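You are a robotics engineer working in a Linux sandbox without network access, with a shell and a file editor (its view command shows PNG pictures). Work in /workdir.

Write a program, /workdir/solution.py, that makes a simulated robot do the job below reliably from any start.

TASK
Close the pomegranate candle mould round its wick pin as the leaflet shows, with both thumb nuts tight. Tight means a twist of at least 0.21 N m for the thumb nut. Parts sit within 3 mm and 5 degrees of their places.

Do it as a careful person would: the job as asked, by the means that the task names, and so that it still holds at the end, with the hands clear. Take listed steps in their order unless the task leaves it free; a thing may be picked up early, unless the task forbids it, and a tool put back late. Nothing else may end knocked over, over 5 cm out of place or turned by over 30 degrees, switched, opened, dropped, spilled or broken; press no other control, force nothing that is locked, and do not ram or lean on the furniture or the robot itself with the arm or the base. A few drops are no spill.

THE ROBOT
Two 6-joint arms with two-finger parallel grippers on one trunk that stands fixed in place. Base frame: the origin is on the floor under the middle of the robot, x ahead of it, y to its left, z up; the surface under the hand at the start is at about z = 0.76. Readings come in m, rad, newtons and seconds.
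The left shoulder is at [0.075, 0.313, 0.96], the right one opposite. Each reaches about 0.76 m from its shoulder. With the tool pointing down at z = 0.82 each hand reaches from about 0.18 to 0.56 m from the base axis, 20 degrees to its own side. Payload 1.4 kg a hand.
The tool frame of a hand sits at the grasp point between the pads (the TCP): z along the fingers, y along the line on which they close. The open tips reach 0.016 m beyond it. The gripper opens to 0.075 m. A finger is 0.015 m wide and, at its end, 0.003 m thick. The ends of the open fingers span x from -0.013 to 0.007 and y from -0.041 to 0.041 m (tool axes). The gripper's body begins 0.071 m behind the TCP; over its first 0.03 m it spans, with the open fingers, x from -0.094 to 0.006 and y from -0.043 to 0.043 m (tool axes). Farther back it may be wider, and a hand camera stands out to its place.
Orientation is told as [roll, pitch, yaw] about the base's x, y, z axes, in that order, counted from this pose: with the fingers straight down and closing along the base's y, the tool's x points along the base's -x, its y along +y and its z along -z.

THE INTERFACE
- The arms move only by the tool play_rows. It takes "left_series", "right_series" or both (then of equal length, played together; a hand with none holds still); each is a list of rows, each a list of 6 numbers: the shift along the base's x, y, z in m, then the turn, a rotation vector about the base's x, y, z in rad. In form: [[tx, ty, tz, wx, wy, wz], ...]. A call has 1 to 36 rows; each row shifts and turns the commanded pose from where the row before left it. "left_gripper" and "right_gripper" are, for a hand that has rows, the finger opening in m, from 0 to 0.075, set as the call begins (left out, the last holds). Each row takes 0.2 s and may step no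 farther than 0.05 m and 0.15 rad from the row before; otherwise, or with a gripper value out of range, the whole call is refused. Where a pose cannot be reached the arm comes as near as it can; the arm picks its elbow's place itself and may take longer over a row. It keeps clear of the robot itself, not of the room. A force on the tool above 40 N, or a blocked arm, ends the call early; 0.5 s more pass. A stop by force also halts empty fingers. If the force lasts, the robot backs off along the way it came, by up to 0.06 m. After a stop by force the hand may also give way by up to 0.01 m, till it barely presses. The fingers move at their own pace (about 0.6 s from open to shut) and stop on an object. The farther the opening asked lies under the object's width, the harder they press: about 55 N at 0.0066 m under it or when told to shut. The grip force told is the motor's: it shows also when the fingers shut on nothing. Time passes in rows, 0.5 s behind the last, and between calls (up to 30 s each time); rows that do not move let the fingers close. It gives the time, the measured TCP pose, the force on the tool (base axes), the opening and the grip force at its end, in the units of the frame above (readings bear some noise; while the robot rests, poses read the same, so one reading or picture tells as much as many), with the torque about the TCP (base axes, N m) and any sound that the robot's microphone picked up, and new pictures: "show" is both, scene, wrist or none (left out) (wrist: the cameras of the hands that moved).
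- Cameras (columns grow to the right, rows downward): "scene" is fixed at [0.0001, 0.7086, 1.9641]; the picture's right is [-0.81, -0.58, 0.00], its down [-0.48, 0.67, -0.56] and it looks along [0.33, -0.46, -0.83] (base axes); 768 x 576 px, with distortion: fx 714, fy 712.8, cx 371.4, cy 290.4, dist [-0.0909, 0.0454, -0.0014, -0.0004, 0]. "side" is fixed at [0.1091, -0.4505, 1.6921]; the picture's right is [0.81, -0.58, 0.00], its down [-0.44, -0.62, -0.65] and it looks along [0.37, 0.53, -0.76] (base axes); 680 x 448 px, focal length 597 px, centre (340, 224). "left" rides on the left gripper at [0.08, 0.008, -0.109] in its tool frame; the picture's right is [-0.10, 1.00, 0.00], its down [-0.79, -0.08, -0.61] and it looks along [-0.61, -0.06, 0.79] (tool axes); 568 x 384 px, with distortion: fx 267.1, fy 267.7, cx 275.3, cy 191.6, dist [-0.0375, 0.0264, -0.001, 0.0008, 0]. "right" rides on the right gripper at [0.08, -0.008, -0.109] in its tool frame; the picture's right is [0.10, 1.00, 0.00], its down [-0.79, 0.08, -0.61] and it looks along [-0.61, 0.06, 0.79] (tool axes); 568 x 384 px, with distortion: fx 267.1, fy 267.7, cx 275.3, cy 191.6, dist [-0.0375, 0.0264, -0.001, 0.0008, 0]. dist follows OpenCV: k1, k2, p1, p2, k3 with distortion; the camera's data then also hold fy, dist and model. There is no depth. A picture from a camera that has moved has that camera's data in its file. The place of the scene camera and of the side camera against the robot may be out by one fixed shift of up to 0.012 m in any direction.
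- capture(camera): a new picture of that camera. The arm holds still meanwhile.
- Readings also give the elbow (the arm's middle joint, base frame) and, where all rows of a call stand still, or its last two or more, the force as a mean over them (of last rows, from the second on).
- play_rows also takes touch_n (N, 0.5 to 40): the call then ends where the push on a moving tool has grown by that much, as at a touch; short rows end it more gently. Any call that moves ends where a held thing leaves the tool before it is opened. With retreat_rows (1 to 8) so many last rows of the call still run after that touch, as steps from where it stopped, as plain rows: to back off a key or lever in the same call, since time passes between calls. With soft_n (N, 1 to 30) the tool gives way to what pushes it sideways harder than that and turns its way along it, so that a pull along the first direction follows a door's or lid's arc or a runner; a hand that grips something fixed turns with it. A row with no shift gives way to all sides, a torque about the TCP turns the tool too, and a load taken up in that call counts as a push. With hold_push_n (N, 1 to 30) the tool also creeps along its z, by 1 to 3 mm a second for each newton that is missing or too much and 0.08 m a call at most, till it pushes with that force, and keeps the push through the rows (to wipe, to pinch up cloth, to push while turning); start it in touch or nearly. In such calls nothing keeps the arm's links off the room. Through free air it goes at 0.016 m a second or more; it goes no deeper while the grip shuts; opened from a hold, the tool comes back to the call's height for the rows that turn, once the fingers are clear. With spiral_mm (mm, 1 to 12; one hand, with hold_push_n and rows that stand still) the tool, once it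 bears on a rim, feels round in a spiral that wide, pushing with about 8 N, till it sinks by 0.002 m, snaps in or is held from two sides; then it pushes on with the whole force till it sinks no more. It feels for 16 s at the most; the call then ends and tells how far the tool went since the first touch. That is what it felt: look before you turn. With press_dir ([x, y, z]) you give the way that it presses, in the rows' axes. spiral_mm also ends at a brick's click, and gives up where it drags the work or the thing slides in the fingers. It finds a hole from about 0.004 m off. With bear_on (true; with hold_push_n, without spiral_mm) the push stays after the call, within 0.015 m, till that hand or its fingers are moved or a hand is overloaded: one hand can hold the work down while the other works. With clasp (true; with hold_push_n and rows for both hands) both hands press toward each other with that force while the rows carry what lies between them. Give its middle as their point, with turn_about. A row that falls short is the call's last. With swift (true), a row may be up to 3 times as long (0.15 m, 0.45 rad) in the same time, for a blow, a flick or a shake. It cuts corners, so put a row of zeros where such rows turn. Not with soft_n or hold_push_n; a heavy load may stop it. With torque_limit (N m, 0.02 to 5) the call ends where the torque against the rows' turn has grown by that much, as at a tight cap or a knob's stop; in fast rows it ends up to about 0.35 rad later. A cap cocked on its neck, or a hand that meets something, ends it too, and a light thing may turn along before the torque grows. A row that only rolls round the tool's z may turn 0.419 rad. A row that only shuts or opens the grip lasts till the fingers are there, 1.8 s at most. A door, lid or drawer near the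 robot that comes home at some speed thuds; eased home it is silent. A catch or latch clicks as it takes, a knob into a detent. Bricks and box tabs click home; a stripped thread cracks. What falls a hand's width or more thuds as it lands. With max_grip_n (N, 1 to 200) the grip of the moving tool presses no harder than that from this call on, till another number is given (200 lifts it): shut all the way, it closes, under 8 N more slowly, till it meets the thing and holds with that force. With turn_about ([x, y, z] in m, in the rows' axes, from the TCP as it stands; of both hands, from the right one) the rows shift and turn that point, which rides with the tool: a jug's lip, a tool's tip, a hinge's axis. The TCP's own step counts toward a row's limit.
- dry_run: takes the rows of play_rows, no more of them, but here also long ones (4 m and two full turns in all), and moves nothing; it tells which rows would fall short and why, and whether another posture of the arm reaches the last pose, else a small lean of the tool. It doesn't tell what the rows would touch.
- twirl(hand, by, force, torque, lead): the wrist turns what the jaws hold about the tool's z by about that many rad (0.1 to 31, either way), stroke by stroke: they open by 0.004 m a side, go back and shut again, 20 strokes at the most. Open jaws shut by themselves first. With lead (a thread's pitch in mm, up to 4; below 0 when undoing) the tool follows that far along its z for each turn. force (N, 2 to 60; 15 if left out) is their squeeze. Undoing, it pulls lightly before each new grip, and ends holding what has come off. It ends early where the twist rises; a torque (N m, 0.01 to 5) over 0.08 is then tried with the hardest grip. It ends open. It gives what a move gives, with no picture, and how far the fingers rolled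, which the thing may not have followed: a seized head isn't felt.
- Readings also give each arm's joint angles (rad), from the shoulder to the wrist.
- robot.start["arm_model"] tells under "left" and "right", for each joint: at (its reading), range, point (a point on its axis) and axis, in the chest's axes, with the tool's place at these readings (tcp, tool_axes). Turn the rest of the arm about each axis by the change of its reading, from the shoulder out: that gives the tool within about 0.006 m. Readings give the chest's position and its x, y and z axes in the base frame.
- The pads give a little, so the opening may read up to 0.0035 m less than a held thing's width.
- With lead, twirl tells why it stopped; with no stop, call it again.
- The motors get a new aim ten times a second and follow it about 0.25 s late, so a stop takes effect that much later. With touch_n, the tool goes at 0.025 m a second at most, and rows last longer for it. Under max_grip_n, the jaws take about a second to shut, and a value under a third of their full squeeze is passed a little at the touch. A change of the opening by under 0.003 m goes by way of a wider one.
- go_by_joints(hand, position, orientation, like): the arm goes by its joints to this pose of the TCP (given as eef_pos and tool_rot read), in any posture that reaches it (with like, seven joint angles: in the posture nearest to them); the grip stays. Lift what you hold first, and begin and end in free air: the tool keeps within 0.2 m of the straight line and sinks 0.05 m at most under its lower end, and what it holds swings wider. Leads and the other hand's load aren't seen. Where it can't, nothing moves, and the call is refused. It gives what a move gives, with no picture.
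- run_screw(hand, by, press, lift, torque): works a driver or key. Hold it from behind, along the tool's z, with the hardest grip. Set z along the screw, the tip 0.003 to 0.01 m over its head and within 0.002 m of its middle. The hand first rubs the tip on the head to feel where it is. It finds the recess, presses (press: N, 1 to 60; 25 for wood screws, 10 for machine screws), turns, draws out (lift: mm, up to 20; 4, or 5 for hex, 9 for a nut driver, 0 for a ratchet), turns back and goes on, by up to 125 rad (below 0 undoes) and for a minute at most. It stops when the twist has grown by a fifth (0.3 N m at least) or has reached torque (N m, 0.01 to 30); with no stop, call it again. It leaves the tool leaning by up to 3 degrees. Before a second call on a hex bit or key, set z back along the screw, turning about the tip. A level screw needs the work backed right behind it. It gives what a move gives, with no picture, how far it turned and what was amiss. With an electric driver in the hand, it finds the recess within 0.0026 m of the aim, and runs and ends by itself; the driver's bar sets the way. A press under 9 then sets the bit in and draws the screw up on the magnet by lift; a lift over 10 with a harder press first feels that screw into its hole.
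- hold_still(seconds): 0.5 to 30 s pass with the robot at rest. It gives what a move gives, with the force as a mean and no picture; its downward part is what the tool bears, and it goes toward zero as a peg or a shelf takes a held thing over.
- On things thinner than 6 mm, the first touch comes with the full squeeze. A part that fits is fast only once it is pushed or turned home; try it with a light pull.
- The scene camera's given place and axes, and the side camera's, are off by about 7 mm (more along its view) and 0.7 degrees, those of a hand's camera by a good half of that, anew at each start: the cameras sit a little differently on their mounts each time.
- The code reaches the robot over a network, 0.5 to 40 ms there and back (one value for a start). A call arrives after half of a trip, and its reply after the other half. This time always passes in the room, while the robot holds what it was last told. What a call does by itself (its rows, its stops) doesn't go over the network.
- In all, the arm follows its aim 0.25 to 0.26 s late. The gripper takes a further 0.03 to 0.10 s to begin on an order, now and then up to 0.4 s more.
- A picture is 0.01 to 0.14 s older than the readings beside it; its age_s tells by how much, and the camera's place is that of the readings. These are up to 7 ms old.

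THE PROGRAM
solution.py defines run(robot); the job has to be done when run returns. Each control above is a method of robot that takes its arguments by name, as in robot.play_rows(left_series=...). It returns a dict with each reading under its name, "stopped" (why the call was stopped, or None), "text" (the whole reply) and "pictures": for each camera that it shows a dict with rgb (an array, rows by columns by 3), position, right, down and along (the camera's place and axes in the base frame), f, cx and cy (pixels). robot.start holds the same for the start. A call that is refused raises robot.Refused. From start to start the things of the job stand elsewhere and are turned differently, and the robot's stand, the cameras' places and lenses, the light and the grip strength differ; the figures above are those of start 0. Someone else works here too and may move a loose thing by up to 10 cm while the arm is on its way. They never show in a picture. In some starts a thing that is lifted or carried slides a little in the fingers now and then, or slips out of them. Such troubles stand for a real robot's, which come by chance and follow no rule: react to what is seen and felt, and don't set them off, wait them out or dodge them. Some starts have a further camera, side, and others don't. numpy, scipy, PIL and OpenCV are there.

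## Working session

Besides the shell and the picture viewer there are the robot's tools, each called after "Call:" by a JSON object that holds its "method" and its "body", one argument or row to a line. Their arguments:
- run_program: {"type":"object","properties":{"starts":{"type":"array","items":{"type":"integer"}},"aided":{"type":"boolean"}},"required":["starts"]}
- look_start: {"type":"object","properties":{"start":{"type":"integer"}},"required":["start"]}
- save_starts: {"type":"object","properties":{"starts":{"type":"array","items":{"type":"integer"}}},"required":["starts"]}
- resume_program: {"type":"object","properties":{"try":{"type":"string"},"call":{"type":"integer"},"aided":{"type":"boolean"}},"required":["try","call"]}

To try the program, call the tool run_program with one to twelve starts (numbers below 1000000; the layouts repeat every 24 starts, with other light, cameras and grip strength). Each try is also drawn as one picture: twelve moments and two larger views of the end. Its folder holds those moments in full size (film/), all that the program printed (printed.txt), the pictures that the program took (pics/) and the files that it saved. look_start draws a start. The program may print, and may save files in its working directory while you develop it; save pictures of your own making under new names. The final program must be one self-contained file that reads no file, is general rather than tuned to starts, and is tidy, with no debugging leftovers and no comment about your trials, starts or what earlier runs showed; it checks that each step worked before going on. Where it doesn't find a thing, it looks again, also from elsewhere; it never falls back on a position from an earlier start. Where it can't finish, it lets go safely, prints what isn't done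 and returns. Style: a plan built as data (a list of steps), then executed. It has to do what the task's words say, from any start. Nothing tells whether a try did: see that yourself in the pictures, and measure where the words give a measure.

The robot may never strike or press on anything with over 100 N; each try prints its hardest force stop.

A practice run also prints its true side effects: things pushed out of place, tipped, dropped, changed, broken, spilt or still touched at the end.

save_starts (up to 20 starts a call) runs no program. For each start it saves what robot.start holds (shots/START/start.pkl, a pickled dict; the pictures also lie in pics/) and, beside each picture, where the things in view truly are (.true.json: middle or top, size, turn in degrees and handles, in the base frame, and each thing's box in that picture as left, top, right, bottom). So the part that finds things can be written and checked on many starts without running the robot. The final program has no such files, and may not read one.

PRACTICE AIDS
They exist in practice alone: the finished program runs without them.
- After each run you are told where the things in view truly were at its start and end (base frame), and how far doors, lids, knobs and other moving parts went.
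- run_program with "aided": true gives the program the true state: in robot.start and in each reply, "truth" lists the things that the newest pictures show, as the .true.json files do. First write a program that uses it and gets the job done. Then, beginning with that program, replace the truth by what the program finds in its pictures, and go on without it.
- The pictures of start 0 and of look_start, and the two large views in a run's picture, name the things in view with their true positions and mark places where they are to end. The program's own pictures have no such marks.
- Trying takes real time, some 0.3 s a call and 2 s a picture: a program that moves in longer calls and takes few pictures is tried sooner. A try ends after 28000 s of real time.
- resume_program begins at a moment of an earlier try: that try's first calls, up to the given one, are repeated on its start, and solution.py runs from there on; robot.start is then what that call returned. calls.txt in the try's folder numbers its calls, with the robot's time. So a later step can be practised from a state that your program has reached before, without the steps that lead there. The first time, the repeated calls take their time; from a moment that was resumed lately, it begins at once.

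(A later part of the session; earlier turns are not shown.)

Call:
{"method": "run_program", "body": {
  "starts": [3],
  "aided": true
}}

```text
start 3: the program ran to its end; ended at 985 s after 509 calls; force stops 0; side effects: none; picture: runs/016_start3/film.png
truly, at the start (base frame, m): mould clamp plate middle [0.455, 0.069, 0.803], turned -92.0 degrees; lower mould half middle [0.406, 0.265, 0.786], turned -16.0 degrees; wick pin middle [0.573, 0.321, 0.816], turned -77.0 degrees; upper mould half middle [0.482, -0.105, 0.784], turned -56.0 degrees; thumb nut middle [0.574, -0.287, 0.778], turned 34.0 degrees; thumb nut middle [0.507, -0.228, 0.778], turned -101.0 degrees; sponge middle [0.225, -0.58, 0.776]; craft stick middle [0.47, 0.535, 0.761], turned -92.0 degrees; craft stick middle [0.483, 0.524, 0.761], turned -92.0 degrees; craft stick middle [0.497, 0.541, 0.761], turned -90.0 degrees; craft stick middle [0.512, 0.519, 0.761], turned -88.0 degrees; trivet middle [0.45, -0.66, 0.769], turned -85.0 degrees; candle snuffer middle [0.257, -0.72, 0.775], turned 174.0 degrees; craft stick middle [0.537, 0.547, 0.761], turned -81.0 degrees; lower mould board middle [0.514, 0.306, 0.775], turned -77.0 degrees; steel wax pitcher middle [0.613, -0.476, 0.808], turned 60.0 degrees
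truly, at the end (base frame, m): mould clamp plate middle [0.456, 0.056, 0.803], turned -90.0 degrees; lower mould half middle [0.456, 0.057, 0.791], turned -90.0 degrees; wick pin middle [0.456, 0.057, 0.818], turned -121.0 degrees; upper mould half middle [0.456, 0.056, 0.823], turned -90.0 degrees; thumb nut middle [0.574, -0.287, 0.778], turned 34.0 degrees; thumb nut middle [0.456, 0.01, 0.853], turned 149.0 degrees; sponge middle [0.225, -0.58, 0.776]; craft stick middle [0.47, 0.535, 0.761], turned -92.0 degrees; craft stick middle [0.483, 0.524, 0.761], turned -92.0 degrees; craft stick middle [0.497, 0.541, 0.761], turned -90.0 degrees; craft stick middle [0.512, 0.519, 0.761], turned -88.0 degrees; lower mould board middle [0.514, 0.307, 0.775], turned -77.0 degrees; craft stick middle [0.537, 0.547, 0.761], turned -81.0 degrees; trivet middle [0.45, -0.66, 0.769], turned -85.0 degrees; upper mould board middle [0.513, -0.211, 0.764], turned -103.0 degrees; candle snuffer middle [0.257, -0.72, 0.775], turned 174.0 degrees
truly, parts that move: left hot plate heat dial turns from 210 (shut) to 0 (open) degrees: 210 at the start, 210 to 210 on the way, 210 at the end; right hot plate heat dial turns from 210 (shut) to 0 (open) degrees: 210 at the start, 210 to 210 on the way, 210 at the end
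To start the first thumb nut: the thumb nut slipped out of the fingers.
To start the first thumb nut: the thumb nut is nowhere to be seen.
To start the first thumb nut: the thumb nut is nowhere to be seen.
To start the first thumb nut: the thumb nut is nowhere to be seen.
To start the first thumb nut: the thumb nut is nowhere to be seen.
Not done: start the first thumb nut; start the second thumb nut; tighten the first thumb nut; tighten the second thumb nut.
calls 509 real 1451s
```

```bash
cd /workdir && grep -n "STEP\|##" runs/016*/log.txt; awk '/STEP get the left/,/STEP put the lower/' runs/016*/log.txt | cut -c1-130 | grep -v look | head -80
```

```text
1:[0] == STEP get the left arm's bearings 0s
18:[13] == STEP get the right arm's bearings 31s
35:[27] == STEP find the parts 72s
75:[55] == STEP put the lower half over the studs 138s
113:[84] == STEP stand the wick pin in the lower half 209s
159:[112] == STEP close the mould with the upper half 265s
202:[141] == STEP start the first thumb nut 340s
361:[236] ## To start the first thumb nut: the thumb nut slipped out of the fingers.
420:[306] ## To start the first thumb nut: the thumb nut is nowhere to be seen.
474:[372] ## To start the first thumb nut: the thumb nut is nowhere to be seen.
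526:[434] ## To start the first thumb nut: the thumb nut is nowhere to be seen.
593:[508] ## To start the first thumb nut: the thumb nut is nowhere to be seen.
594:[509] ## Not done: start the first thumb nut; start the second thumb nut; tighten the first thumb nut; tighten the second thumb nut.
595:[509] ## calls 509 real 1451s
[0] == STEP get the left arm's bearings 0s
[2]     clamp pla m0.71 s0.89 [ -0.    0.  -14.4  -0.9   0.6   0. ] sur0.7 err[-2.3 -3.3 -0.5] tilt 0.0/0
[2]     spot_plate True
[4]   fingers True
[5]     clamp pla m0.71 s0.98 [ 1.   0.4  2.2 -0.1  0.2 -0.2] sur3.3 err[-1.9 -2.1 -0.5] tilt 0.0/0
[5]     spot_plate True
[7]     clamp pla m0.78 s0.89 [ 0.8 -2.  -2.   0.6  1.  -0.4] sur3.9 err[-7.8 -1.4 -0.5] tilt 0.0/0
[9]     clamp pla m0.74 s0.97 [ 1.7  2.3 -0.5  0.6 -0.1  0.3] sur2.2 err[-4.6 -1.7 -0.5] tilt 0.0/0
[11]     clamp pla m0.78 s0.98 [ 0.6 -1.7  2.2  0.4 -0.8 -0. ] sur3.0 err[-5.6 -9.2 -0.5] tilt 0.0/0
[13]     clamp pla m0.76 s0.90 [-1.8 -0.3 -0.  -0.4  0.2 -0.1] sur2.1 err[-13.4  -6.3  -0.5] tilt 0.0/0
[13] == STEP get the right arm's bearings 31s
[16]     clamp pla m0.72 s0.67 [-15.7  10.  -12.2   0.5  -0.4  -0.4] sur1.2 err[-11.   -0.1  -0.5] tilt 0.0/0
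[16]     spot_plate True
[18]   fingers True
[19]     clamp pla m0.66 s0.95 [ 1.6  1.  -1.9 -0.2 -0.3 -0.1] sur2.3 err[-10.2   0.5  -0.5] tilt 0.0/0
[19]     spot_plate True
[21]     clamp pla m0.73 s0.88 [-0.9  0.3  1.1  1.1 -0.1 -0.2] sur2.4 err[-13.   -1.9  -0.5] tilt 0.0/0
[23]     clamp pla m0.78 s0.99 [ 0.7 -1.2 -0.   0.4  0.3  0.1] sur1.7 err[-12.8  -3.1  -0.5] tilt 0.0/0
[25]     clamp pla m0.76 s0.97 [ 3.3 -0.4  0.7  0.1  0.2 -0.1] sur3.6 err[-10.4  -2.5  -0.5] tilt 0.0/0
[27]     clamp pla m0.68 s0.83 [-1.6  0.5 -0.8 -0.2 -0.2 -0.1] sur2.4 err[-11.8  -1.7  -0.5] tilt 0.0/0
[27] == STEP find the parts 72s
[30]     rec yellow [463.2 484.6] thumb nut m0.46 tilt65
[30]     rec yellow [482.3 496.9] thumb nut m0.48 tilt58
[30]     rec yellow [496.9 492.1] thumb nut m0.52 tilt62
[30]     rec yellow [523.2 511.1] thumb nut m0.53 tilt54
[30]     rec yellow [560.7 508.4] thumb nut m0.26 tilt58
[30]     rec yellow [565.4 318.7] pin holder m0.78 tilt2
[30]     rec pink [435.3 252.3] lower mould half m0.87 tilt1
[32]     rec pink [407.1 261.5] lower mould half m0.87 tilt0
[32]     lower mou m0.87 s0.75 [ 0.2 -0.   0.   0.1  0.   0. ] sur0.0 err[-8.3 -2.1  0.8] tilt 0.1/0
[34]     rec yellow [563.8 314.8] pin holder m0.80 tilt1
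[34]     pin holde m0.80 s1.00 [-0.1  0.  -0.  -0.  -1.  -0. ] sur0.3 err[-8.8 -5.9 -3.1] tilt 1.0/1
[36]     rec yellow [524.3 532.3] thumb nut m0.54 tilt60
[38]     rec yellow [478.4 512.7] thumb nut m0.48 tilt92
[40]     rec yellow [501.7 492.2] thumb nut m0.52 tilt64
[42]     rec yellow [475.4 498.5] thumb nut m0.49 tilt87
[44]     rec yellow [499.8 497.6] pin holder m0.40 tilt13
[46]     rec yellow [473.7 502.1] thumb nut m0.51 tilt82
[49]     rec yellow [ 498.1 -231.4] thumb nut m0.83 tilt3
[49]     rec yellow [ 567.4 -291.1] thumb nut m0.76 tilt3
[49]     rec pink [ 465.7 -100. ] upper mould half m0.83 tilt1
[51]     rec yellow [ 498.6 -231.9] thumb nut m0.83 tilt4
[51]     thumb nut m0.83 s1.00 [ 0.  -0.  -0.  -3.8 -0.6 -0. ] sur0.9 err[-9.5 -4.7 -1. ] tilt 1.9/0
[53]     rec pink [ 472.7 -108. ] upper mould half m0.84 tilt1
[53]     upper mou m0.84 s1.00 [ 0.   0.  -0.   0.8 -0.6 -0. ] sur0.3 err[-9.7 -4.  -0.4] tilt 1.0/0
[55]     rec yellow [ 565.7 -289.4] thumb nut m0.79 tilt3
[55]     thumb nut m0.79 s1.00 [ 0.  -0.  -0.  -2.7 -0.4 -0. ] sur0.7 err[-8.7 -3.  -2.5] tilt 1.4/0
[55] == STEP put the lower half over the studs 138s
```

```bash
cd /workdir && awk '/STEP put the lower/,/## To start/' runs/016*/log.txt | cut -c1-140 | grep -v look | head -190
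```

```text
[55] == STEP put the lower half over the studs 138s
[55]  grasp lower mould half left lean5 [ 0.  0. 23.] (0, 0.07500000000000001) 0.2s
[58]     lower mou m0.86 s1.00 [-0.4 -1.8 -0.6 -0.6  0.2  0.2] sur0.9 err[-7.6 -0.8  0.2] tilt 0.4/0
[59]   line z828.6  lag[ 0.1  0.5  1.4  0.  -0.  -0.2] F[-0.2 -0.7  1.3] Tz0.00 w74.9
[60]     lower mou m0.85 s1.00 [-0.4 -0.1 -0.1 -0.2  0.3 -0.1] sur0.8 err[-7.5 -0.9  0.2] tilt 0.5/0
[61]   line z810.5 T lag[-0.1 -0.4  0.3 -0.   0.1 -0. ] F[0.2 0.5 1.1] Tz-0.05 w74.9
[62]     lower mou m0.84 s1.00 [-0.4  0.7  0.  -0.1  0.2 -0. ] sur2.4 err[-7.  -1.4  0.3] tilt 0.6/0
[63]   line z797.9 T lag[ 0.3  0.3 -1.4  0.1 -0.1  0.1] F[-0.4  0.3  0.7] Tz-0.01 w74.9
[64]   line z792.4 T lag[ 0.2  0.4  0.1  0.1 -0.1  0.1] F[ 0.6 -0.2  1.3] Tz-0.02 w74.9
[66]   line z813.5  lag[ 0.6  1.2 -3.8  0.  -0.2  0.1] F[ 1.   0.3 -3.9] Tz-0.01 w57.6
[67]   line z849.4  lag[-0.6  1.5 -2.9  0.1  0.   0.1] F[-0.5 -0.2 -3.4] Tz-0.02 w57.6
[68]     held m0.81 [-0.2 -0.5  0.1 -0.1 -0.1 -0.1] w57.6 err[-7.4 -0.5  1.3] tilt 0.7/0
[70]     held m0.81 [-0.2 -0.4 -0.1 -0.2  0.   0. ] w57.6 err[-12.9   0.9   2.3] tilt 0.3/0
[70]     clamp pla m0.81 s0.60 [-2.2 -0.   2.3 -0.2 -0.  -0.2] sur3.6 err[-13.1  -1.2  -0.5] tilt 0.0/0
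[72]     held m0.75 [-0.3 -0.5  0.  -0.1 -0.1 -0.1] w57.6 err[-14.5  -0.3   0.5] tilt 0.5/0
[72]     clamp pla m0.86 s0.18 [ 0.7 -0.6 -2.4  0.3 -0.5 -0.2] sur2.4 err[-13.4  -1.7  -0.5] tilt 0.0/0
[73]   line z885.6  lag[ 0.   1.7 -0.5 -0.1  0.1  0.3] F[ 2.3 -1.7 -1.7] Tz-0.05 w57.6
[74]     held m0.77 [-0.3 -0.6 -0.1  0.1 -0.1 -0.2] w57.6 err[-14.5  -1.8   0.6] tilt 0.3/1
[74]     MISS clamp pla m0.86 s0.12 sur2.4
[75]   line z878.2 T lag[-0.2 -0.8  1.2 -0.1  0.2  0. ] F[-0.1  0.  -1.1] Tz0.03 w57.6
[76]   line z866.8 T lag[-0.4  0.5 -4.2 -0.1  0.1 -0.2] F[ 4.3 -3.4 -2.4] Tz0.02 w57.6
[77]   line z857.2  lag[-1.1 -0.8 -1.8 -0.1  0.  -0.3] F[-0.5  0.5 -2.6] Tz-0.02 w57.6
[77]  touch [0. 0.] [-0.9  1.  60.2] entry 71
[78]   line z797.2  lag[-0.4 -1.2  2.2 -0.1 -0.  -0.2] F[-1.5  0.2  4.1] Tz-0.03 w57.6
[82]     clamp pla m0.68 s0.59 [-0.2  0.5 -1.2 -0.3  0.2  0.2] sur2.2 err[-13.4  -0.2  -0.5] tilt 0.0/0
[82]     lower mou m0.82 s0.88 [ 0.4 -0.  -0.1 -0.7 -0.1 -0.2] sur0.6 err[-13.5   0.2  -0. ] tilt 0.7/0
[84]     clamp pla m0.69 s0.58 [ 2.1 -1.3 -0.5 -0.2 -0.1 -0.2] sur3.6 err[-10.5  -3.2  -0.5] tilt 0.0/0
[84]     lower mou m0.79 s0.84 [-0.8  0.3 -0.   0.   0.4 -0.3] sur1.7 err[-11.   -3.1   0.2] tilt 0.7/0
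[84]  sits lower mould half True [ -0.2  -0.2   0.2  -0.2  -1.  179.7]
[84] == STEP stand the wick pin in the lower half 209s
[84]  grasp wick pin left lean15 [ 0.  0. 55.] (0, 0.02) 0.8s
[86]     pin holde m0.79 s0.96 [ 0.1 -0.   2.  -1.  -0.2 -0.7] sur0.9 err[-9.6 -5.7 -1.3] tilt 1.2/1
[86]     wick pin m0.64 s0.77 [ 5.9 -0.8 -0.7 -1.1 -2.8 -0.2] sur1.0 err[-9.3 -5.  -1.2] tilt 1.0/1
[87]   line z864.7  lag[-0.  -0.3  2.4  0.6  0.1  0.1] F[-0.8 -0.3  0.7] Tz0.02 w20.1
[88]     pin holde m0.74 s0.98 [-0.7  0.7 -0.5 -1.6 -0.  -0.6] sur3.5 err[-10.6  -4.9  -1.5] tilt 1.2/1
[88]     wick pin m0.66 s0.77 [ 3.5 -0.2  1.3 -0.3 -0.   0. ] sur4.5 err[-10.   -3.7  -0.7] tilt 0.8/1
[89]   line z844.3 T lag[-0.6 -0.1 -1.5  0.2  0.3 -0. ] F[-6.   0.4 -1.1] Tz-0.01 w20.1
[90]     pin holde m0.75 s0.98 [ 1.   0.2 -1.7  0.5 -0.2  0.7] sur1.7 err[-10.3  -4.6  -1.5] tilt 1.1/1
[90]     wick pin m0.71 s0.77 [ 0.9  0.1  1.  -0.2 -1.   0. ] sur1.3 err[-8.9 -3.6 -1.2] tilt 0.9/1
[91]   line z835.5 T lag[-0.8 -0.1  1.2  0.1 -0.  -0.3] F[-3.9  0.2  0.6] Tz0.02 w20.1
[92]   line z826.7 T lag[-0.1  0.7 -0.7 -0.3  0.1  0.1] F[-0.6 -0.7  1.4] Tz-0.02 w20.1
[94]   line z848.3  lag[ 2.   0.2 -4.  -0.3  0.1 -0. ] F[-1.3  0.5 -1.3] Tz-0.02 w2.0
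[95]   line z885.8  lag[ 2.1  0.4 -1.6 -0.3 -0.2  0. ] F[-4.4  0.1 -1. ] Tz-0.02 w2.0
[96]     held m0.80 [-0.2 -0.7 -0.   0.4 -0.1 -0.1] w2.0 err[-8.4 -3.7 -0.2] tilt 1.4/2
[98]     held m0.55 [-0.1 -0.5 -0.2  0.3 -0.1 -0.1] w2.0 err[-12.4  -0.2   2. ] tilt 0.6/1
[98]     clamp pla m0.64 s0.44 [-2.2 -1.7  1.4 -0.4  0.1  0.4] sur3.4 err[-12.5  -3.   -0.5] tilt 0.0/0
[98]     lower mou m0.82 s0.71 [-0.2 -0.8 -1.2 -0.3  0.2  0.1] sur1.7 err[-12.8  -2.8  -0.1] tilt 0.7/0
[100]     held m0.65 [-0.3 -0.7 -0.3  0.3 -0.2 -0.1] w2.0 err[-14.9  -4.2   0.5] tilt 0.7/1
[100]     clamp pla m0.64 s0.47 [ 1.5 -0.7  0.7  0.5 -0.1 -0.1] sur3.8 err[-9.9 -4.9 -0.5] tilt 0.0/0
[100]     lower mou m0.81 s0.84 [-0.7  0.2 -0.8  0.2  0.2 -0.2] sur2.1 err[-9.9 -4.9 -0.4] tilt 0.6/0
[101]   line z857.9  lag[ 1.5  2.   0.2 -0.3  0.5  0.3] F[ 0.7 -0.5  0.8] Tz0.00 w2.0
[102]     held m0.69 [-0.4 -0.  -0.1 -0.  -0.2  0. ] w2.0 err[-12.   -5.8   1.1] tilt 0.7/1
[102]     clamp pla m0.64 s0.49 [ 1.  -0.9  1.1  0.4  0.  -0.2] sur4.9 err[-8.3 -6.7 -0.5] tilt 0.0/0
[102]     lower mou m0.81 s0.82 [-0.8  0.5 -0.   0.1  0.1 -0.3] sur2.9 err[-8.4 -6.7 -0.5] tilt 0.6/0
[103]   line z848.8 T lag[ 0.2 -0.6  0.3 -0.1  0.1 -0.1] F[-0.9  0.   0.5] Tz-0.04 w2.0
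[104]   line z842.2 T lag[-0.3 -0.4 -0.3  0.  -0.2 -0.1] F[0.1 0.6 0.8] Tz0.00 w2.0
[105]   line z829.9  lag[-0.2 -0.8 -0.6  0.1 -0.3 -0.1] F[1.  0.2 4.5] Tz-0.03 w2.0
[105]  touch [0. 0.] [ 0.4 -0.6  0.4] entry 10
[106]   line z829.5  lag[-0.1 -0.6  2.   0.1 -0.2 -0.1] F[ 1.2 -1.8  8.9] Tz-0.01 w2.0
[110]     clamp pla m0.68 s0.72 [-1.1  0.4 -1.2  0.1 -0.   0.1] sur2.5 err[-9.8 -6.6 -0.5] tilt 0.1/0
[110]     lower mou m0.80 s0.84 [ 0.5 -0.2  0.1 -0.1 -0.2  0.1] sur1.5 err[-10.2  -6.5  -0.4] tilt 0.6/0
[110]     wick pin m0.50 s0.65 [-0.7  0.7  2.  -1.4 -1.5  0. ] sur1.2 err[-11.5  -6.2   0.7] tilt 2.6/3
[112]     clamp pla m0.68 s0.54 [ 1.7 -0.9 -0.7  0.  -0.  -0.1] sur3.1 err[-8.6 -8.8 -0.5] tilt 0.1/0
[112]     lower mou m0.78 s0.82 [-0.5  0.   0.4 -0.3  0.4 -0.2] sur1.7 err[-8.8 -8.8 -0.3] tilt 0.6/0
[112]     wick pin m0.72 s0.65 [ 0.9 -0.4 -2.1 -0.9  1.  -0. ] sur1.7 err[-8.9 -8.6 -1.2] tilt 2.7/3
[112]  sits wick pin True [   0.5    0.1   -1.1   -1.5    2.7 -119.9]
[112] == STEP close the mould with the upper half 265s
[112]  grasp upper mould half right lean25 [ 0.  0. 21.] (0, 0.07500000000000001) 0.3s
[115]     upper mou m0.80 s0.91 [-0.5  0.2 -0.6 -0.3  0.6 -0.1] sur0.6 err[ -8.2 -10.9  -0.9] tilt 0.5/0
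[116]   line z825.8  lag[ 0.  -0.4  1.7 -0.2 -0.2 -0. ] F[-4.9 -2.5  0.3] Tz-0.01 w74.8
[117]     upper mou m0.79 s0.95 [-0.3 -0.  -0.  -0.3  0.1  0.1] sur0.8 err[ -8.3 -10.8  -0.9] tilt 0.4/0
[118]   line z807.7 T lag[ 1.2  0.1  0.6 -0.1 -0.1 -0.1] F[-0.6 -0.1  1.7] Tz0.01 w74.8
[119]     upper mou m0.77 s1.00 [-0.2 -0.1 -0.4 -0.1  0.2  0.1] sur1.2 err[ -8.2 -10.8  -1. ] tilt 0.4/0
[120]   line z796.5 T lag[ 0.2  0.3  0.6  0.1 -0.3 -0.2] F[1.7 0.8 1. ] Tz-0.04 w74.8
[121]   line z788.7 T lag[-0.3  0.6 -0.2  0.2 -0.   0.1] F[0.3 0.4 0.5] Tz0.01 w74.8
[123]   line z808.2  lag[-1.8 -0.9 -5.8  0.1  0.6  0. ] F[-0.1  0.5 -2.5] Tz0.00 w58.1
[124]   line z842.7  lag[-0.7 -0.6 -6.3  0.   0.6  0.1] F[-0.8 -0.6 -3.4] Tz-0.01 w58.1
[125]     held m0.77 [ 0.1  0.2 -0.4  0.1  0.2  0.2] w58.1 err[ -9.5 -10.8   0.6] tilt 0.3/0
[127]     held m0.08 [ 0.1  0.2 -0.4  0.1  0.2  0.2] w57.8 err[-10.3 -10.8   8.6] tilt 0.7/1
[127]     clamp pla m0.59 s0.35 [-1.9 -0.4  1.6 -0.3  1.2 -0.1] sur3.1 err[-8.5 -9.3 -0.5] tilt 0.1/0
[127]     lower mou m0.83 s0.37 [-0.9  0.4  0.7  0.4 -0.6  0. ] sur2.4 err[-8.7 -9.3 -0.3] tilt 0.5/0
[129]     held m0.75 [ 2.2  0.   5.4  0.3 -1.4  0.1] w57.8 err[ -9.9 -10.2  -0.2] tilt 1.4/2
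[129]     MISS clamp pla m0.67 s0.09 sur3.2
[129]     MISS lower mou m0.00 s0.00 
[130]   line z886.1  lag[-1.6 -1.7 -2.7  0.5  0.2 -0. ] F[ 2.3  1.8 -1.1] Tz0.02 w57.8
[131]     held m0.75 [-0.2  0.1  0.3  0.  -0.4  0.2] w57.8 err[-12.3  -8.8  -0.2] tilt 0.8/1
[131]     clamp pla m0.57 s0.16 [-2.2 -2.5 -2.2  0.8  0.3  0.3] sur4.9 err[-8.2 -9.7 -0.5] tilt 0.0/0
[131]     MISS lower mou m0.00 s0.00 
[132]   line z880.8 T lag[ 0.7  1.2  0.8 -0.1  0.2  0. ] F[-3.  -1.7 -2.8] Tz-0.02 w57.8
[133]   line z871.1 T lag[-0.9 -0.6 -3.  -0.2  0.4 -0. ] F[ 5.2  5.2 -0.9] Tz0.00 w57.8
[134]   line z860.8  lag[-0.1  0.5 -1.2 -0.   0.2  0.1] F[-2.4 -2.6 -2.8] Tz0.01 w57.8
[134]  touch [0. 0.] [-0.5 -0.2 26.8] entry 37
[135]   line z833.8  lag[-0.7  0.7  1.7  0.1  0.2  0.1] F[3.6 3.  4.4] Tz0.01 w57.8
[139]     clamp pla m0.77 s0.22 [-0.1 -1.1 -0.4  0.1 -0.4  0.2] sur2.7 err[-8.4 -9.8 -0.5] tilt 0.0/0
[139]     MISS lower mou m0.00 s0.00 
[139]     upper mou m0.78 s0.83 [-0.7 -0.2 -1.   0.7  0.2  0. ] sur0.9 err[-8.8 -9.2 -0.8] tilt 0.6/0
[141]     clamp pla m0.69 s0.24 [ 0.4 -1.9 -1.6 -1.3  0.1  0.4] sur3.8 err[-8.4 -9.9 -0.5] tilt 0.0/0
[141]     lower mou m0.78 s0.18 [-0.  -0.5 -0.2 -1.2  0.2 -0.1] sur2.3 err[-8.7 -9.7 -0.3] tilt 0.6/0
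[141]     upper mou m0.76 s0.88 [ 1.4 -0.5  1.3 -0.2 -0.5 -0.3] sur2.7 err[ -9.  -10.    0.1] tilt 0.5/0
[141]  sits upper mould half True [ 0.4 -0.3  0.1  0.5 -0.2 -0.1]
[141] == STEP start the first thumb nut 340s
[141]  grasp thumb nut right lean15 [-0.8 -2.3 22.2] (0, 0.045) 0.8s
[143]     thumb nut m0.84 s1.00 [ 0.9  0.7  0.6 -0.5  0.1  3.2] sur0.7 err[ -7.5 -11.5  -0.3] tilt 2.1/0
[144]   line z828.9  lag[ 1.   1.1  3.  -0.3 -0.4 -0. ] F[-1.6 -0.9  1. ] Tz-0.03 w44.9
[145]     thumb nut m0.82 s1.00 [ 0.1  0.9 -0.2  0.9 -0.5  2.3] sur1.2 err[ -6.3 -10.5  -0.3] tilt 1.8/0
[146]   line z808.7 T lag[-1.   0.3 -0.3 -0.  -0.  -0.3] F[0.6 0.1 0.2] Tz-0.01 w44.9
[147]     thumb nut m0.80 s1.00 [ 0.7 -0.6 -0.7  0.9  0.1  1.9] sur3.3 err[ -9.1 -13.1  -0.6] tilt 1.6/0
[148]   line z798.2 T lag[ 0.8 -0.   0.6  0.1  0.   0. ] F[-1.1  0.3  0.9] Tz0.01 w44.9
[149]   line z789.1 T lag[-0.3 -0.  -1.5  0.1  0.   0. ] F[-0.1  0.4  0.9] Tz0.00 w44.9
[151]   line z810.7  lag[ 0.3  0.2 -4.9 -0.1  0.1  0.3] F[ 1.3 -0.1 -1.7] Tz0.01 w26.5
[152]   line z845.1  lag[-1.2 -1.3 -5.5 -0.1  0.2  0.2] F[-0.3  0.4 -1.7] Tz-0.01 w26.5
[153]     held m0.77 [-0.9 -0.   0.4 -0.1 -1.2  0. ] w26.5 err[ -9.2 -14.2   0.2] tilt 0.6/0
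[155]     held m0.77 [-0.8 -0.   0.3 -0.1 -1.1  0. ] w26.5 err[ -9.5 -12.6  -0. ] tilt 0.2/0
[155]     clamp pla m0.75 s0.39 [ 1.2  0.9 -1.8 -0.1 -0.1  0.1] sur2.8 err[ -8.7 -11.   -0.5] tilt 0.1/0
[155]     lower mou m0.62 s0.25 [ 0.4  0.5  0.1  0.3 -0.3  0.1] sur1.1 err[ -9.  -10.8  -0.3] tilt 0.6/0
[155]     upper mou m0.70 s0.88 [ 0.3  0.2  0.1 -0.4  0.1  0.1] sur1.4 err[ -8.9 -11.2   0.1] tilt 0.4/0
[157]     held m0.75 [-0.8 -0.   0.3 -0.  -1.1  0. ] w26.5 err[ -9.6 -11.7   1.2] tilt 0.1/0
[157]     clamp pla m0.81 s0.36 [ 0.1 -0.   0.4 -0.5 -0.1 -0. ] sur1.7 err[ -8.7 -10.7  -0.5] tilt 0.1/0
[157]     lower mou m0.60 s0.32 [ 0.3 -0.6 -0.2 -1.1 -0.2  0.1] sur2.1 err[ -9.  -10.6  -0.3] tilt 0.7/0
[157]     upper mou m0.70 s0.67 [-1.1  1.  -0.6  0.7  0.7  0. ] sur2.5 err[ -9.  -10.8  -0. ] tilt 0.5/0
[158]   line z877.0  lag[-2.2 -1.6 -6.9 -0.1  0.3  0.8] F[ 4.6  3.7 -0.7] Tz0.06 w26.5
[159]     held m0.69 [-0.5 -0.  -0.  -0.1 -0.9  0. ] w26.5 err[-10.4 -11.6   2.4] tilt 0.6/1
[159]     clamp pla m0.83 s0.31 [-0.1 -0.   0.6 -0.4  0.1  0.1] sur1.7 err[ -8.8 -10.4  -0.5] tilt 0.1/0
[159]     lower mou m0.58 s0.32 [ 0.3 -0.5 -0.2 -0.8 -0.1  0.2] sur1.7 err[ -9.  -10.2  -0.3] tilt 0.8/0
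[159]     upper mou m0.67 s0.60 [-0.4  0.5  0.4  0.6  0.5  0.1] sur2.2 err[ -8.9 -10.5  -0. ] tilt 0.6/0
[160]   line z877.4 T lag[ 0.8  0.5  2.8  0.  -0.2 -0.3] F[3.1 3.3 0.5] Tz0.02 w26.5
[161]   line z866.4 T lag[-0.8 -1.  -2.2 -0.1  0.2 -0.1] F[-5.8 -5.1 -5.7] Tz-0.05 w26.4
[162]   line z865.3  lag[-0.8 -0.3  4.7 -0.1  0.1 -0.1] F[-0.7  0.5  4.6] Tz-0.02 w26.4
[162]  touch [0. 0.] [-0.6 -0.7  6.7] entry 7
[163]   line z865.3  lag[ 0.1  2.1  4.7  0.  -0.5  0.7] F[-2.5 -2.4  3. ] Tz0.07 w26.4
[164]   line z869.5  lag[ 1.5  1.9 -6.1 -0.3 -0.3  0.1] F[ -2.9  -1.4 -13.8] Tz0.03 w26.4
[165]   line z885.8  lag[ 0.2 -0.2  0.1  0.1  0.1 -0.3] F[ 0.6  0.1 -0.6] Tz-0.04 w26.4
[166]     held m0.75 [-0.9  0.   0.5  0.  -2.  -0. ] w26.4 err[-10.2 -11.4   0.8] tilt 1.1/2
[166]     MISS clamp pla m0.80 s0.34 sur16.3
[166]     lower mou m0.43 s0.26 [-0.8  2.2 -0.8 -0.6 -0.8 -1.3] sur9.2 err[-7.2 -6.4 -0.3] tilt 0.9/0
[166]     MISS upper mou m0.68 s0.68 sur11.5
[167]   line z877.4 T lag[ 1.9  1.   2.3  0.4 -0.4  0.1] F[-4.6 -3.3 -1.7] Tz-0.04 w26.4
[168]   line z867.9 T lag[-1.4 -1.  -1.2 -0.2  0.1  0.1] F[4.4 4.  2.8] Tz-0.01 w26.4
[169]   line z865.7  lag[-1.  -0.1  4.6  0.  -0.   0.2] F[-1.9 -1.8  6.6] Tz-0.04 w26.4
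[169]  touch [2. 0.] [-0.   1.3  6.6] entry 7
[170]   line z865.5  lag[ 0.2 -2.3  4.4 -0.2 -0.6  0.6] F[-2.6 -4.   5.5] Tz0.04 w26.4
[171]   line z875.8  lag[ 0.7 -0.4 -0.3 -0.1 -0.6  0.3] F[-0.5 -0.4 -0.3] Tz-0.05 w26.1
[172]   line z883.5  lag[-1.2 -1.6 -2.6 -0.2  0.2 -0.4] F[-1.4 -1.8 -1.1] Tz-0.04 w26.1
[173]     held m0.75 [-0.9  0.   0.5  0.  -1.9 -0. ] w26.1 err[ -9.8 -10.4   1.6] tilt 0.5/1
[173]     MISS clamp pla m0.82 s0.34 sur12.4
[173]     lower mou m0.46 s0.26 [ 0.4  2.1 -0.3 -0.4 -0.3 -1.2] sur7.4 err[-7.1 -5.7 -0.3] tilt 0.9/0
[173]     upper mou m0.69 s0.66 [ 1.9 -0.8 -0.1  0.5  0.6 -1.7] sur9.0 err[-6.9 -5.9 -0. ] tilt 0.6/0
[174]   line z875.5 T lag[ 0.1  0.4  0.4 -0.5  0.1  0.1] F[5.3 4.6 0.7] Tz0.00 w26.1
[175]   line z868.4 T lag[-0.3  0.  -0.7  0.2  0.1  0.3] F[4.7 4.1 0.5] Tz-0.02 w26.1
[176]   line z866.9  lag[-0.9 -0.2  5.8  0.4 -0.   0.3] F[2.6 2.4 8.7] Tz-0.01 w26.1
[176]  touch [-2.  0.] [-1.4 -2.4  7.8] entry 7
[177]   line z866.8  lag[ 1.  -1.   5.7 -0.4 -1.1  1. ] F[-1.5 -1.5  5.8] Tz0.06 w26.1
[178]   line z877.4  lag[ 0.7  0.7  1.3 -0.2 -1.   0.6] F[-4.7 -4.7 -1.6] Tz0.00 w26.1
[179]   line z886.1  lag[-0.9  0.4  0.   0.4  0.1  0.2] F[ 4.5  4.4 -1. ] Tz-0.01 w26.1
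[180]     held m0.76 [-0.9  0.   0.6  0.  -1.9 -0. ] w26.1 err[-9.1 -8.   2.2] tilt 0.4/0
[180]     clamp pla m0.80 s0.35 [ 2.9 -1.7  0.6 -0.3 -0.2 -1.4] sur9.9 err[-5.7 -5.3 -0.5] tilt 0.1/0
[180]     lower mou m0.51 s0.26 [-0.8  0.8 -0.5  0.  -0.4 -0.7] sur4.6 err[-6.3 -5.9 -0.2] tilt 0.9/0
[180]     upper mou m0.68 s0.67 [-0.1 -0.2  0.3  0.7  0.6 -0.9] sur4.8 err[-5.9 -6.2 -0. ] tilt 0.7/0
[181]   line z875.8 T lag[-0.6 -1.   0.6  0.   0.3  0.3] F[2.1 1.4 0.2] Tz-0.01 w26.1
[182]   line z869.1 T lag[ 0.3  0.6 -0.1 -0.  -0.1  0.1] F[3.6 2.5 0.2] Tz0.01 w26.1
[183]   line z866.4  lag[-0.2  0.6  5.2  0.  -0.1  0.1] F[2.7 1.9 8.3] Tz0.02 w26.1
[183]  touch [0. 2.] [-2.4  1.1  7.2] entry 7
[184]   line z866.8  lag[ 2.8 -1.2  5.6 -1.1 -0.9  0.5] F[-4.  -4.1  3.2] Tz0.06 w26.1
[185]   line z877.9  lag[ 3.   1.7  1.8 -0.8 -0.7  0.2] F[-3.9 -3.7 -0.9] Tz-0.02 w26.1
[186]   line z886.0  lag[ 0.6  1.6 -0.1 -0.2 -0.5 -0.3] F[-4.1 -2.8 -0.6] Tz-0.01 w26.1
[187]     held m0.76 [-0.8  0.   0.5  0.  -1.9 -0. ] w26.1 err[-6.9 -8.4  1.3] tilt 0.7/1
[187]     clamp pla m0.82 s0.35 [ 1.6 -0.4 -0.3 -0.2 -0.2 -1. ] sur6.2 err[-5.5 -5.2 -0.5] tilt 0.1/0
[187]     lower mou m0.55 s0.26 [-0.5  0.4 -0.3  0.1 -0.3 -0.5] sur2.7 err[-6.  -6.  -0.2] tilt 0.9/0
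[187]     upper mou m0.70 s0.69 [-0.4  0.4 -0.4  0.7  0.5 -0.7] sur3.8 err[-5.6 -6.2 -0.1] tilt 0.8/0
[188]   line z872.0 T lag[-1.8 -0.3 -3.1 -0.5  0.4  0.3] F[ 4.3  3.9 -1.1] Tz0.01 w26.1
[189]   line z869.5 T lag[-1.4 -0.7  0.4  0.1  0.5  0.1] F[4.1 4.7 0.4] Tz0.00 w26.1
[190]   line z866.3  lag[-1.5 -1.6  5.2  0.3  0.4  0.1] F[3.1 3.4 8.7] Tz0.00 w26.0
[190]  touch [ 0. -2.] [ 1.3 -2.8  7.2] entry 7
[191]   line z866.3  lag[-1.1 -2.7  5.2 -0.5 -0.1  0.4] F[-3.7 -4.3  2.8] Tz0.05 w26.0
[192]   line z870.5  lag[ 0.1 -1.8 -5.6 -1.  -0.1  0.4] F[ -6.   -5.  -13.6] Tz0.07 w26.0
[193]   line z875.3  lag[ -1.2  -3.9 -10.8  -1.1   1.   -0.4] F[  4.9   5.  -15.1] Tz-0.03 w26.0
[194]     held m0.80 [-0.5 -0.   0.5  0.1 -2.6 -0. ] w26.0 err[-4.2 -8.9  5.1] tilt 1.0/2
[194]     MISS clamp pla m0.85 s0.30 sur18.8
[194]     lower mou m0.45 s0.32 [-2.7 -0.6 -0.8  0.3  0.7 -0.6] sur7.0 err[-4.7 -2.7 -2.3] tilt 0.9/2
[194]     MISS upper mou m0.68 s0.54 sur14.9
[195]   line z877.5 T lag[-2.4 -4.1  2.3 -0.7  0.2  0.3] F[ -7.5  -5.9 -17.1] Tz0.05 w26.0
[196]   line z875.0 T lag[-3.6 -2.8  5.8 -1.   0.5  0.4] F[ -8.4  -7.6 -10.7] Tz0.04 w26.0
[197]   line z869.4  lag[-4.3 -6.7  8.2 -1.1  0.8  0.2] F[ 4.9  1.7 -0.3] Tz0.01 w25.8
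[197]  touch [3.5 0. ] [ 1.2 -5.2 10.1] entry 7
[198]   line z870.3  lag[-1.4 -7.1  9.1 -4.2 -0.7  1. ] F[-6.5 -8.8 -6.3] Tz0.02 w26.1
[199]   line z878.8  lag[21.6  7.4  2.6 -1.6 -5.8  0.8] F[ -2.3  -5.8 -14. ] Tz0.01 w26.1
[200]   line z883.9  lag[ 1.2 -0.3 -2.3 -0.4 -0.1 -0.1] F[ -2.9  -1.6 -18.7] Tz-0.02 w26.1
[201]     held m0.78 [ 0.6 -0.   2.1  0.4 -0.6 -0.1] w26.1 err[-5.5 -7.8  5.9] tilt 2.3/5
[201]     MISS clamp pla m0.58 s0.36 sur13.4
[201]     lower mou m0.42 s0.26 [-1.5  1.6 -0.7 -0.2  0.7  1.3] sur5.6 err[-6.7 -1.4 -7.3] tilt 0.9/5
```

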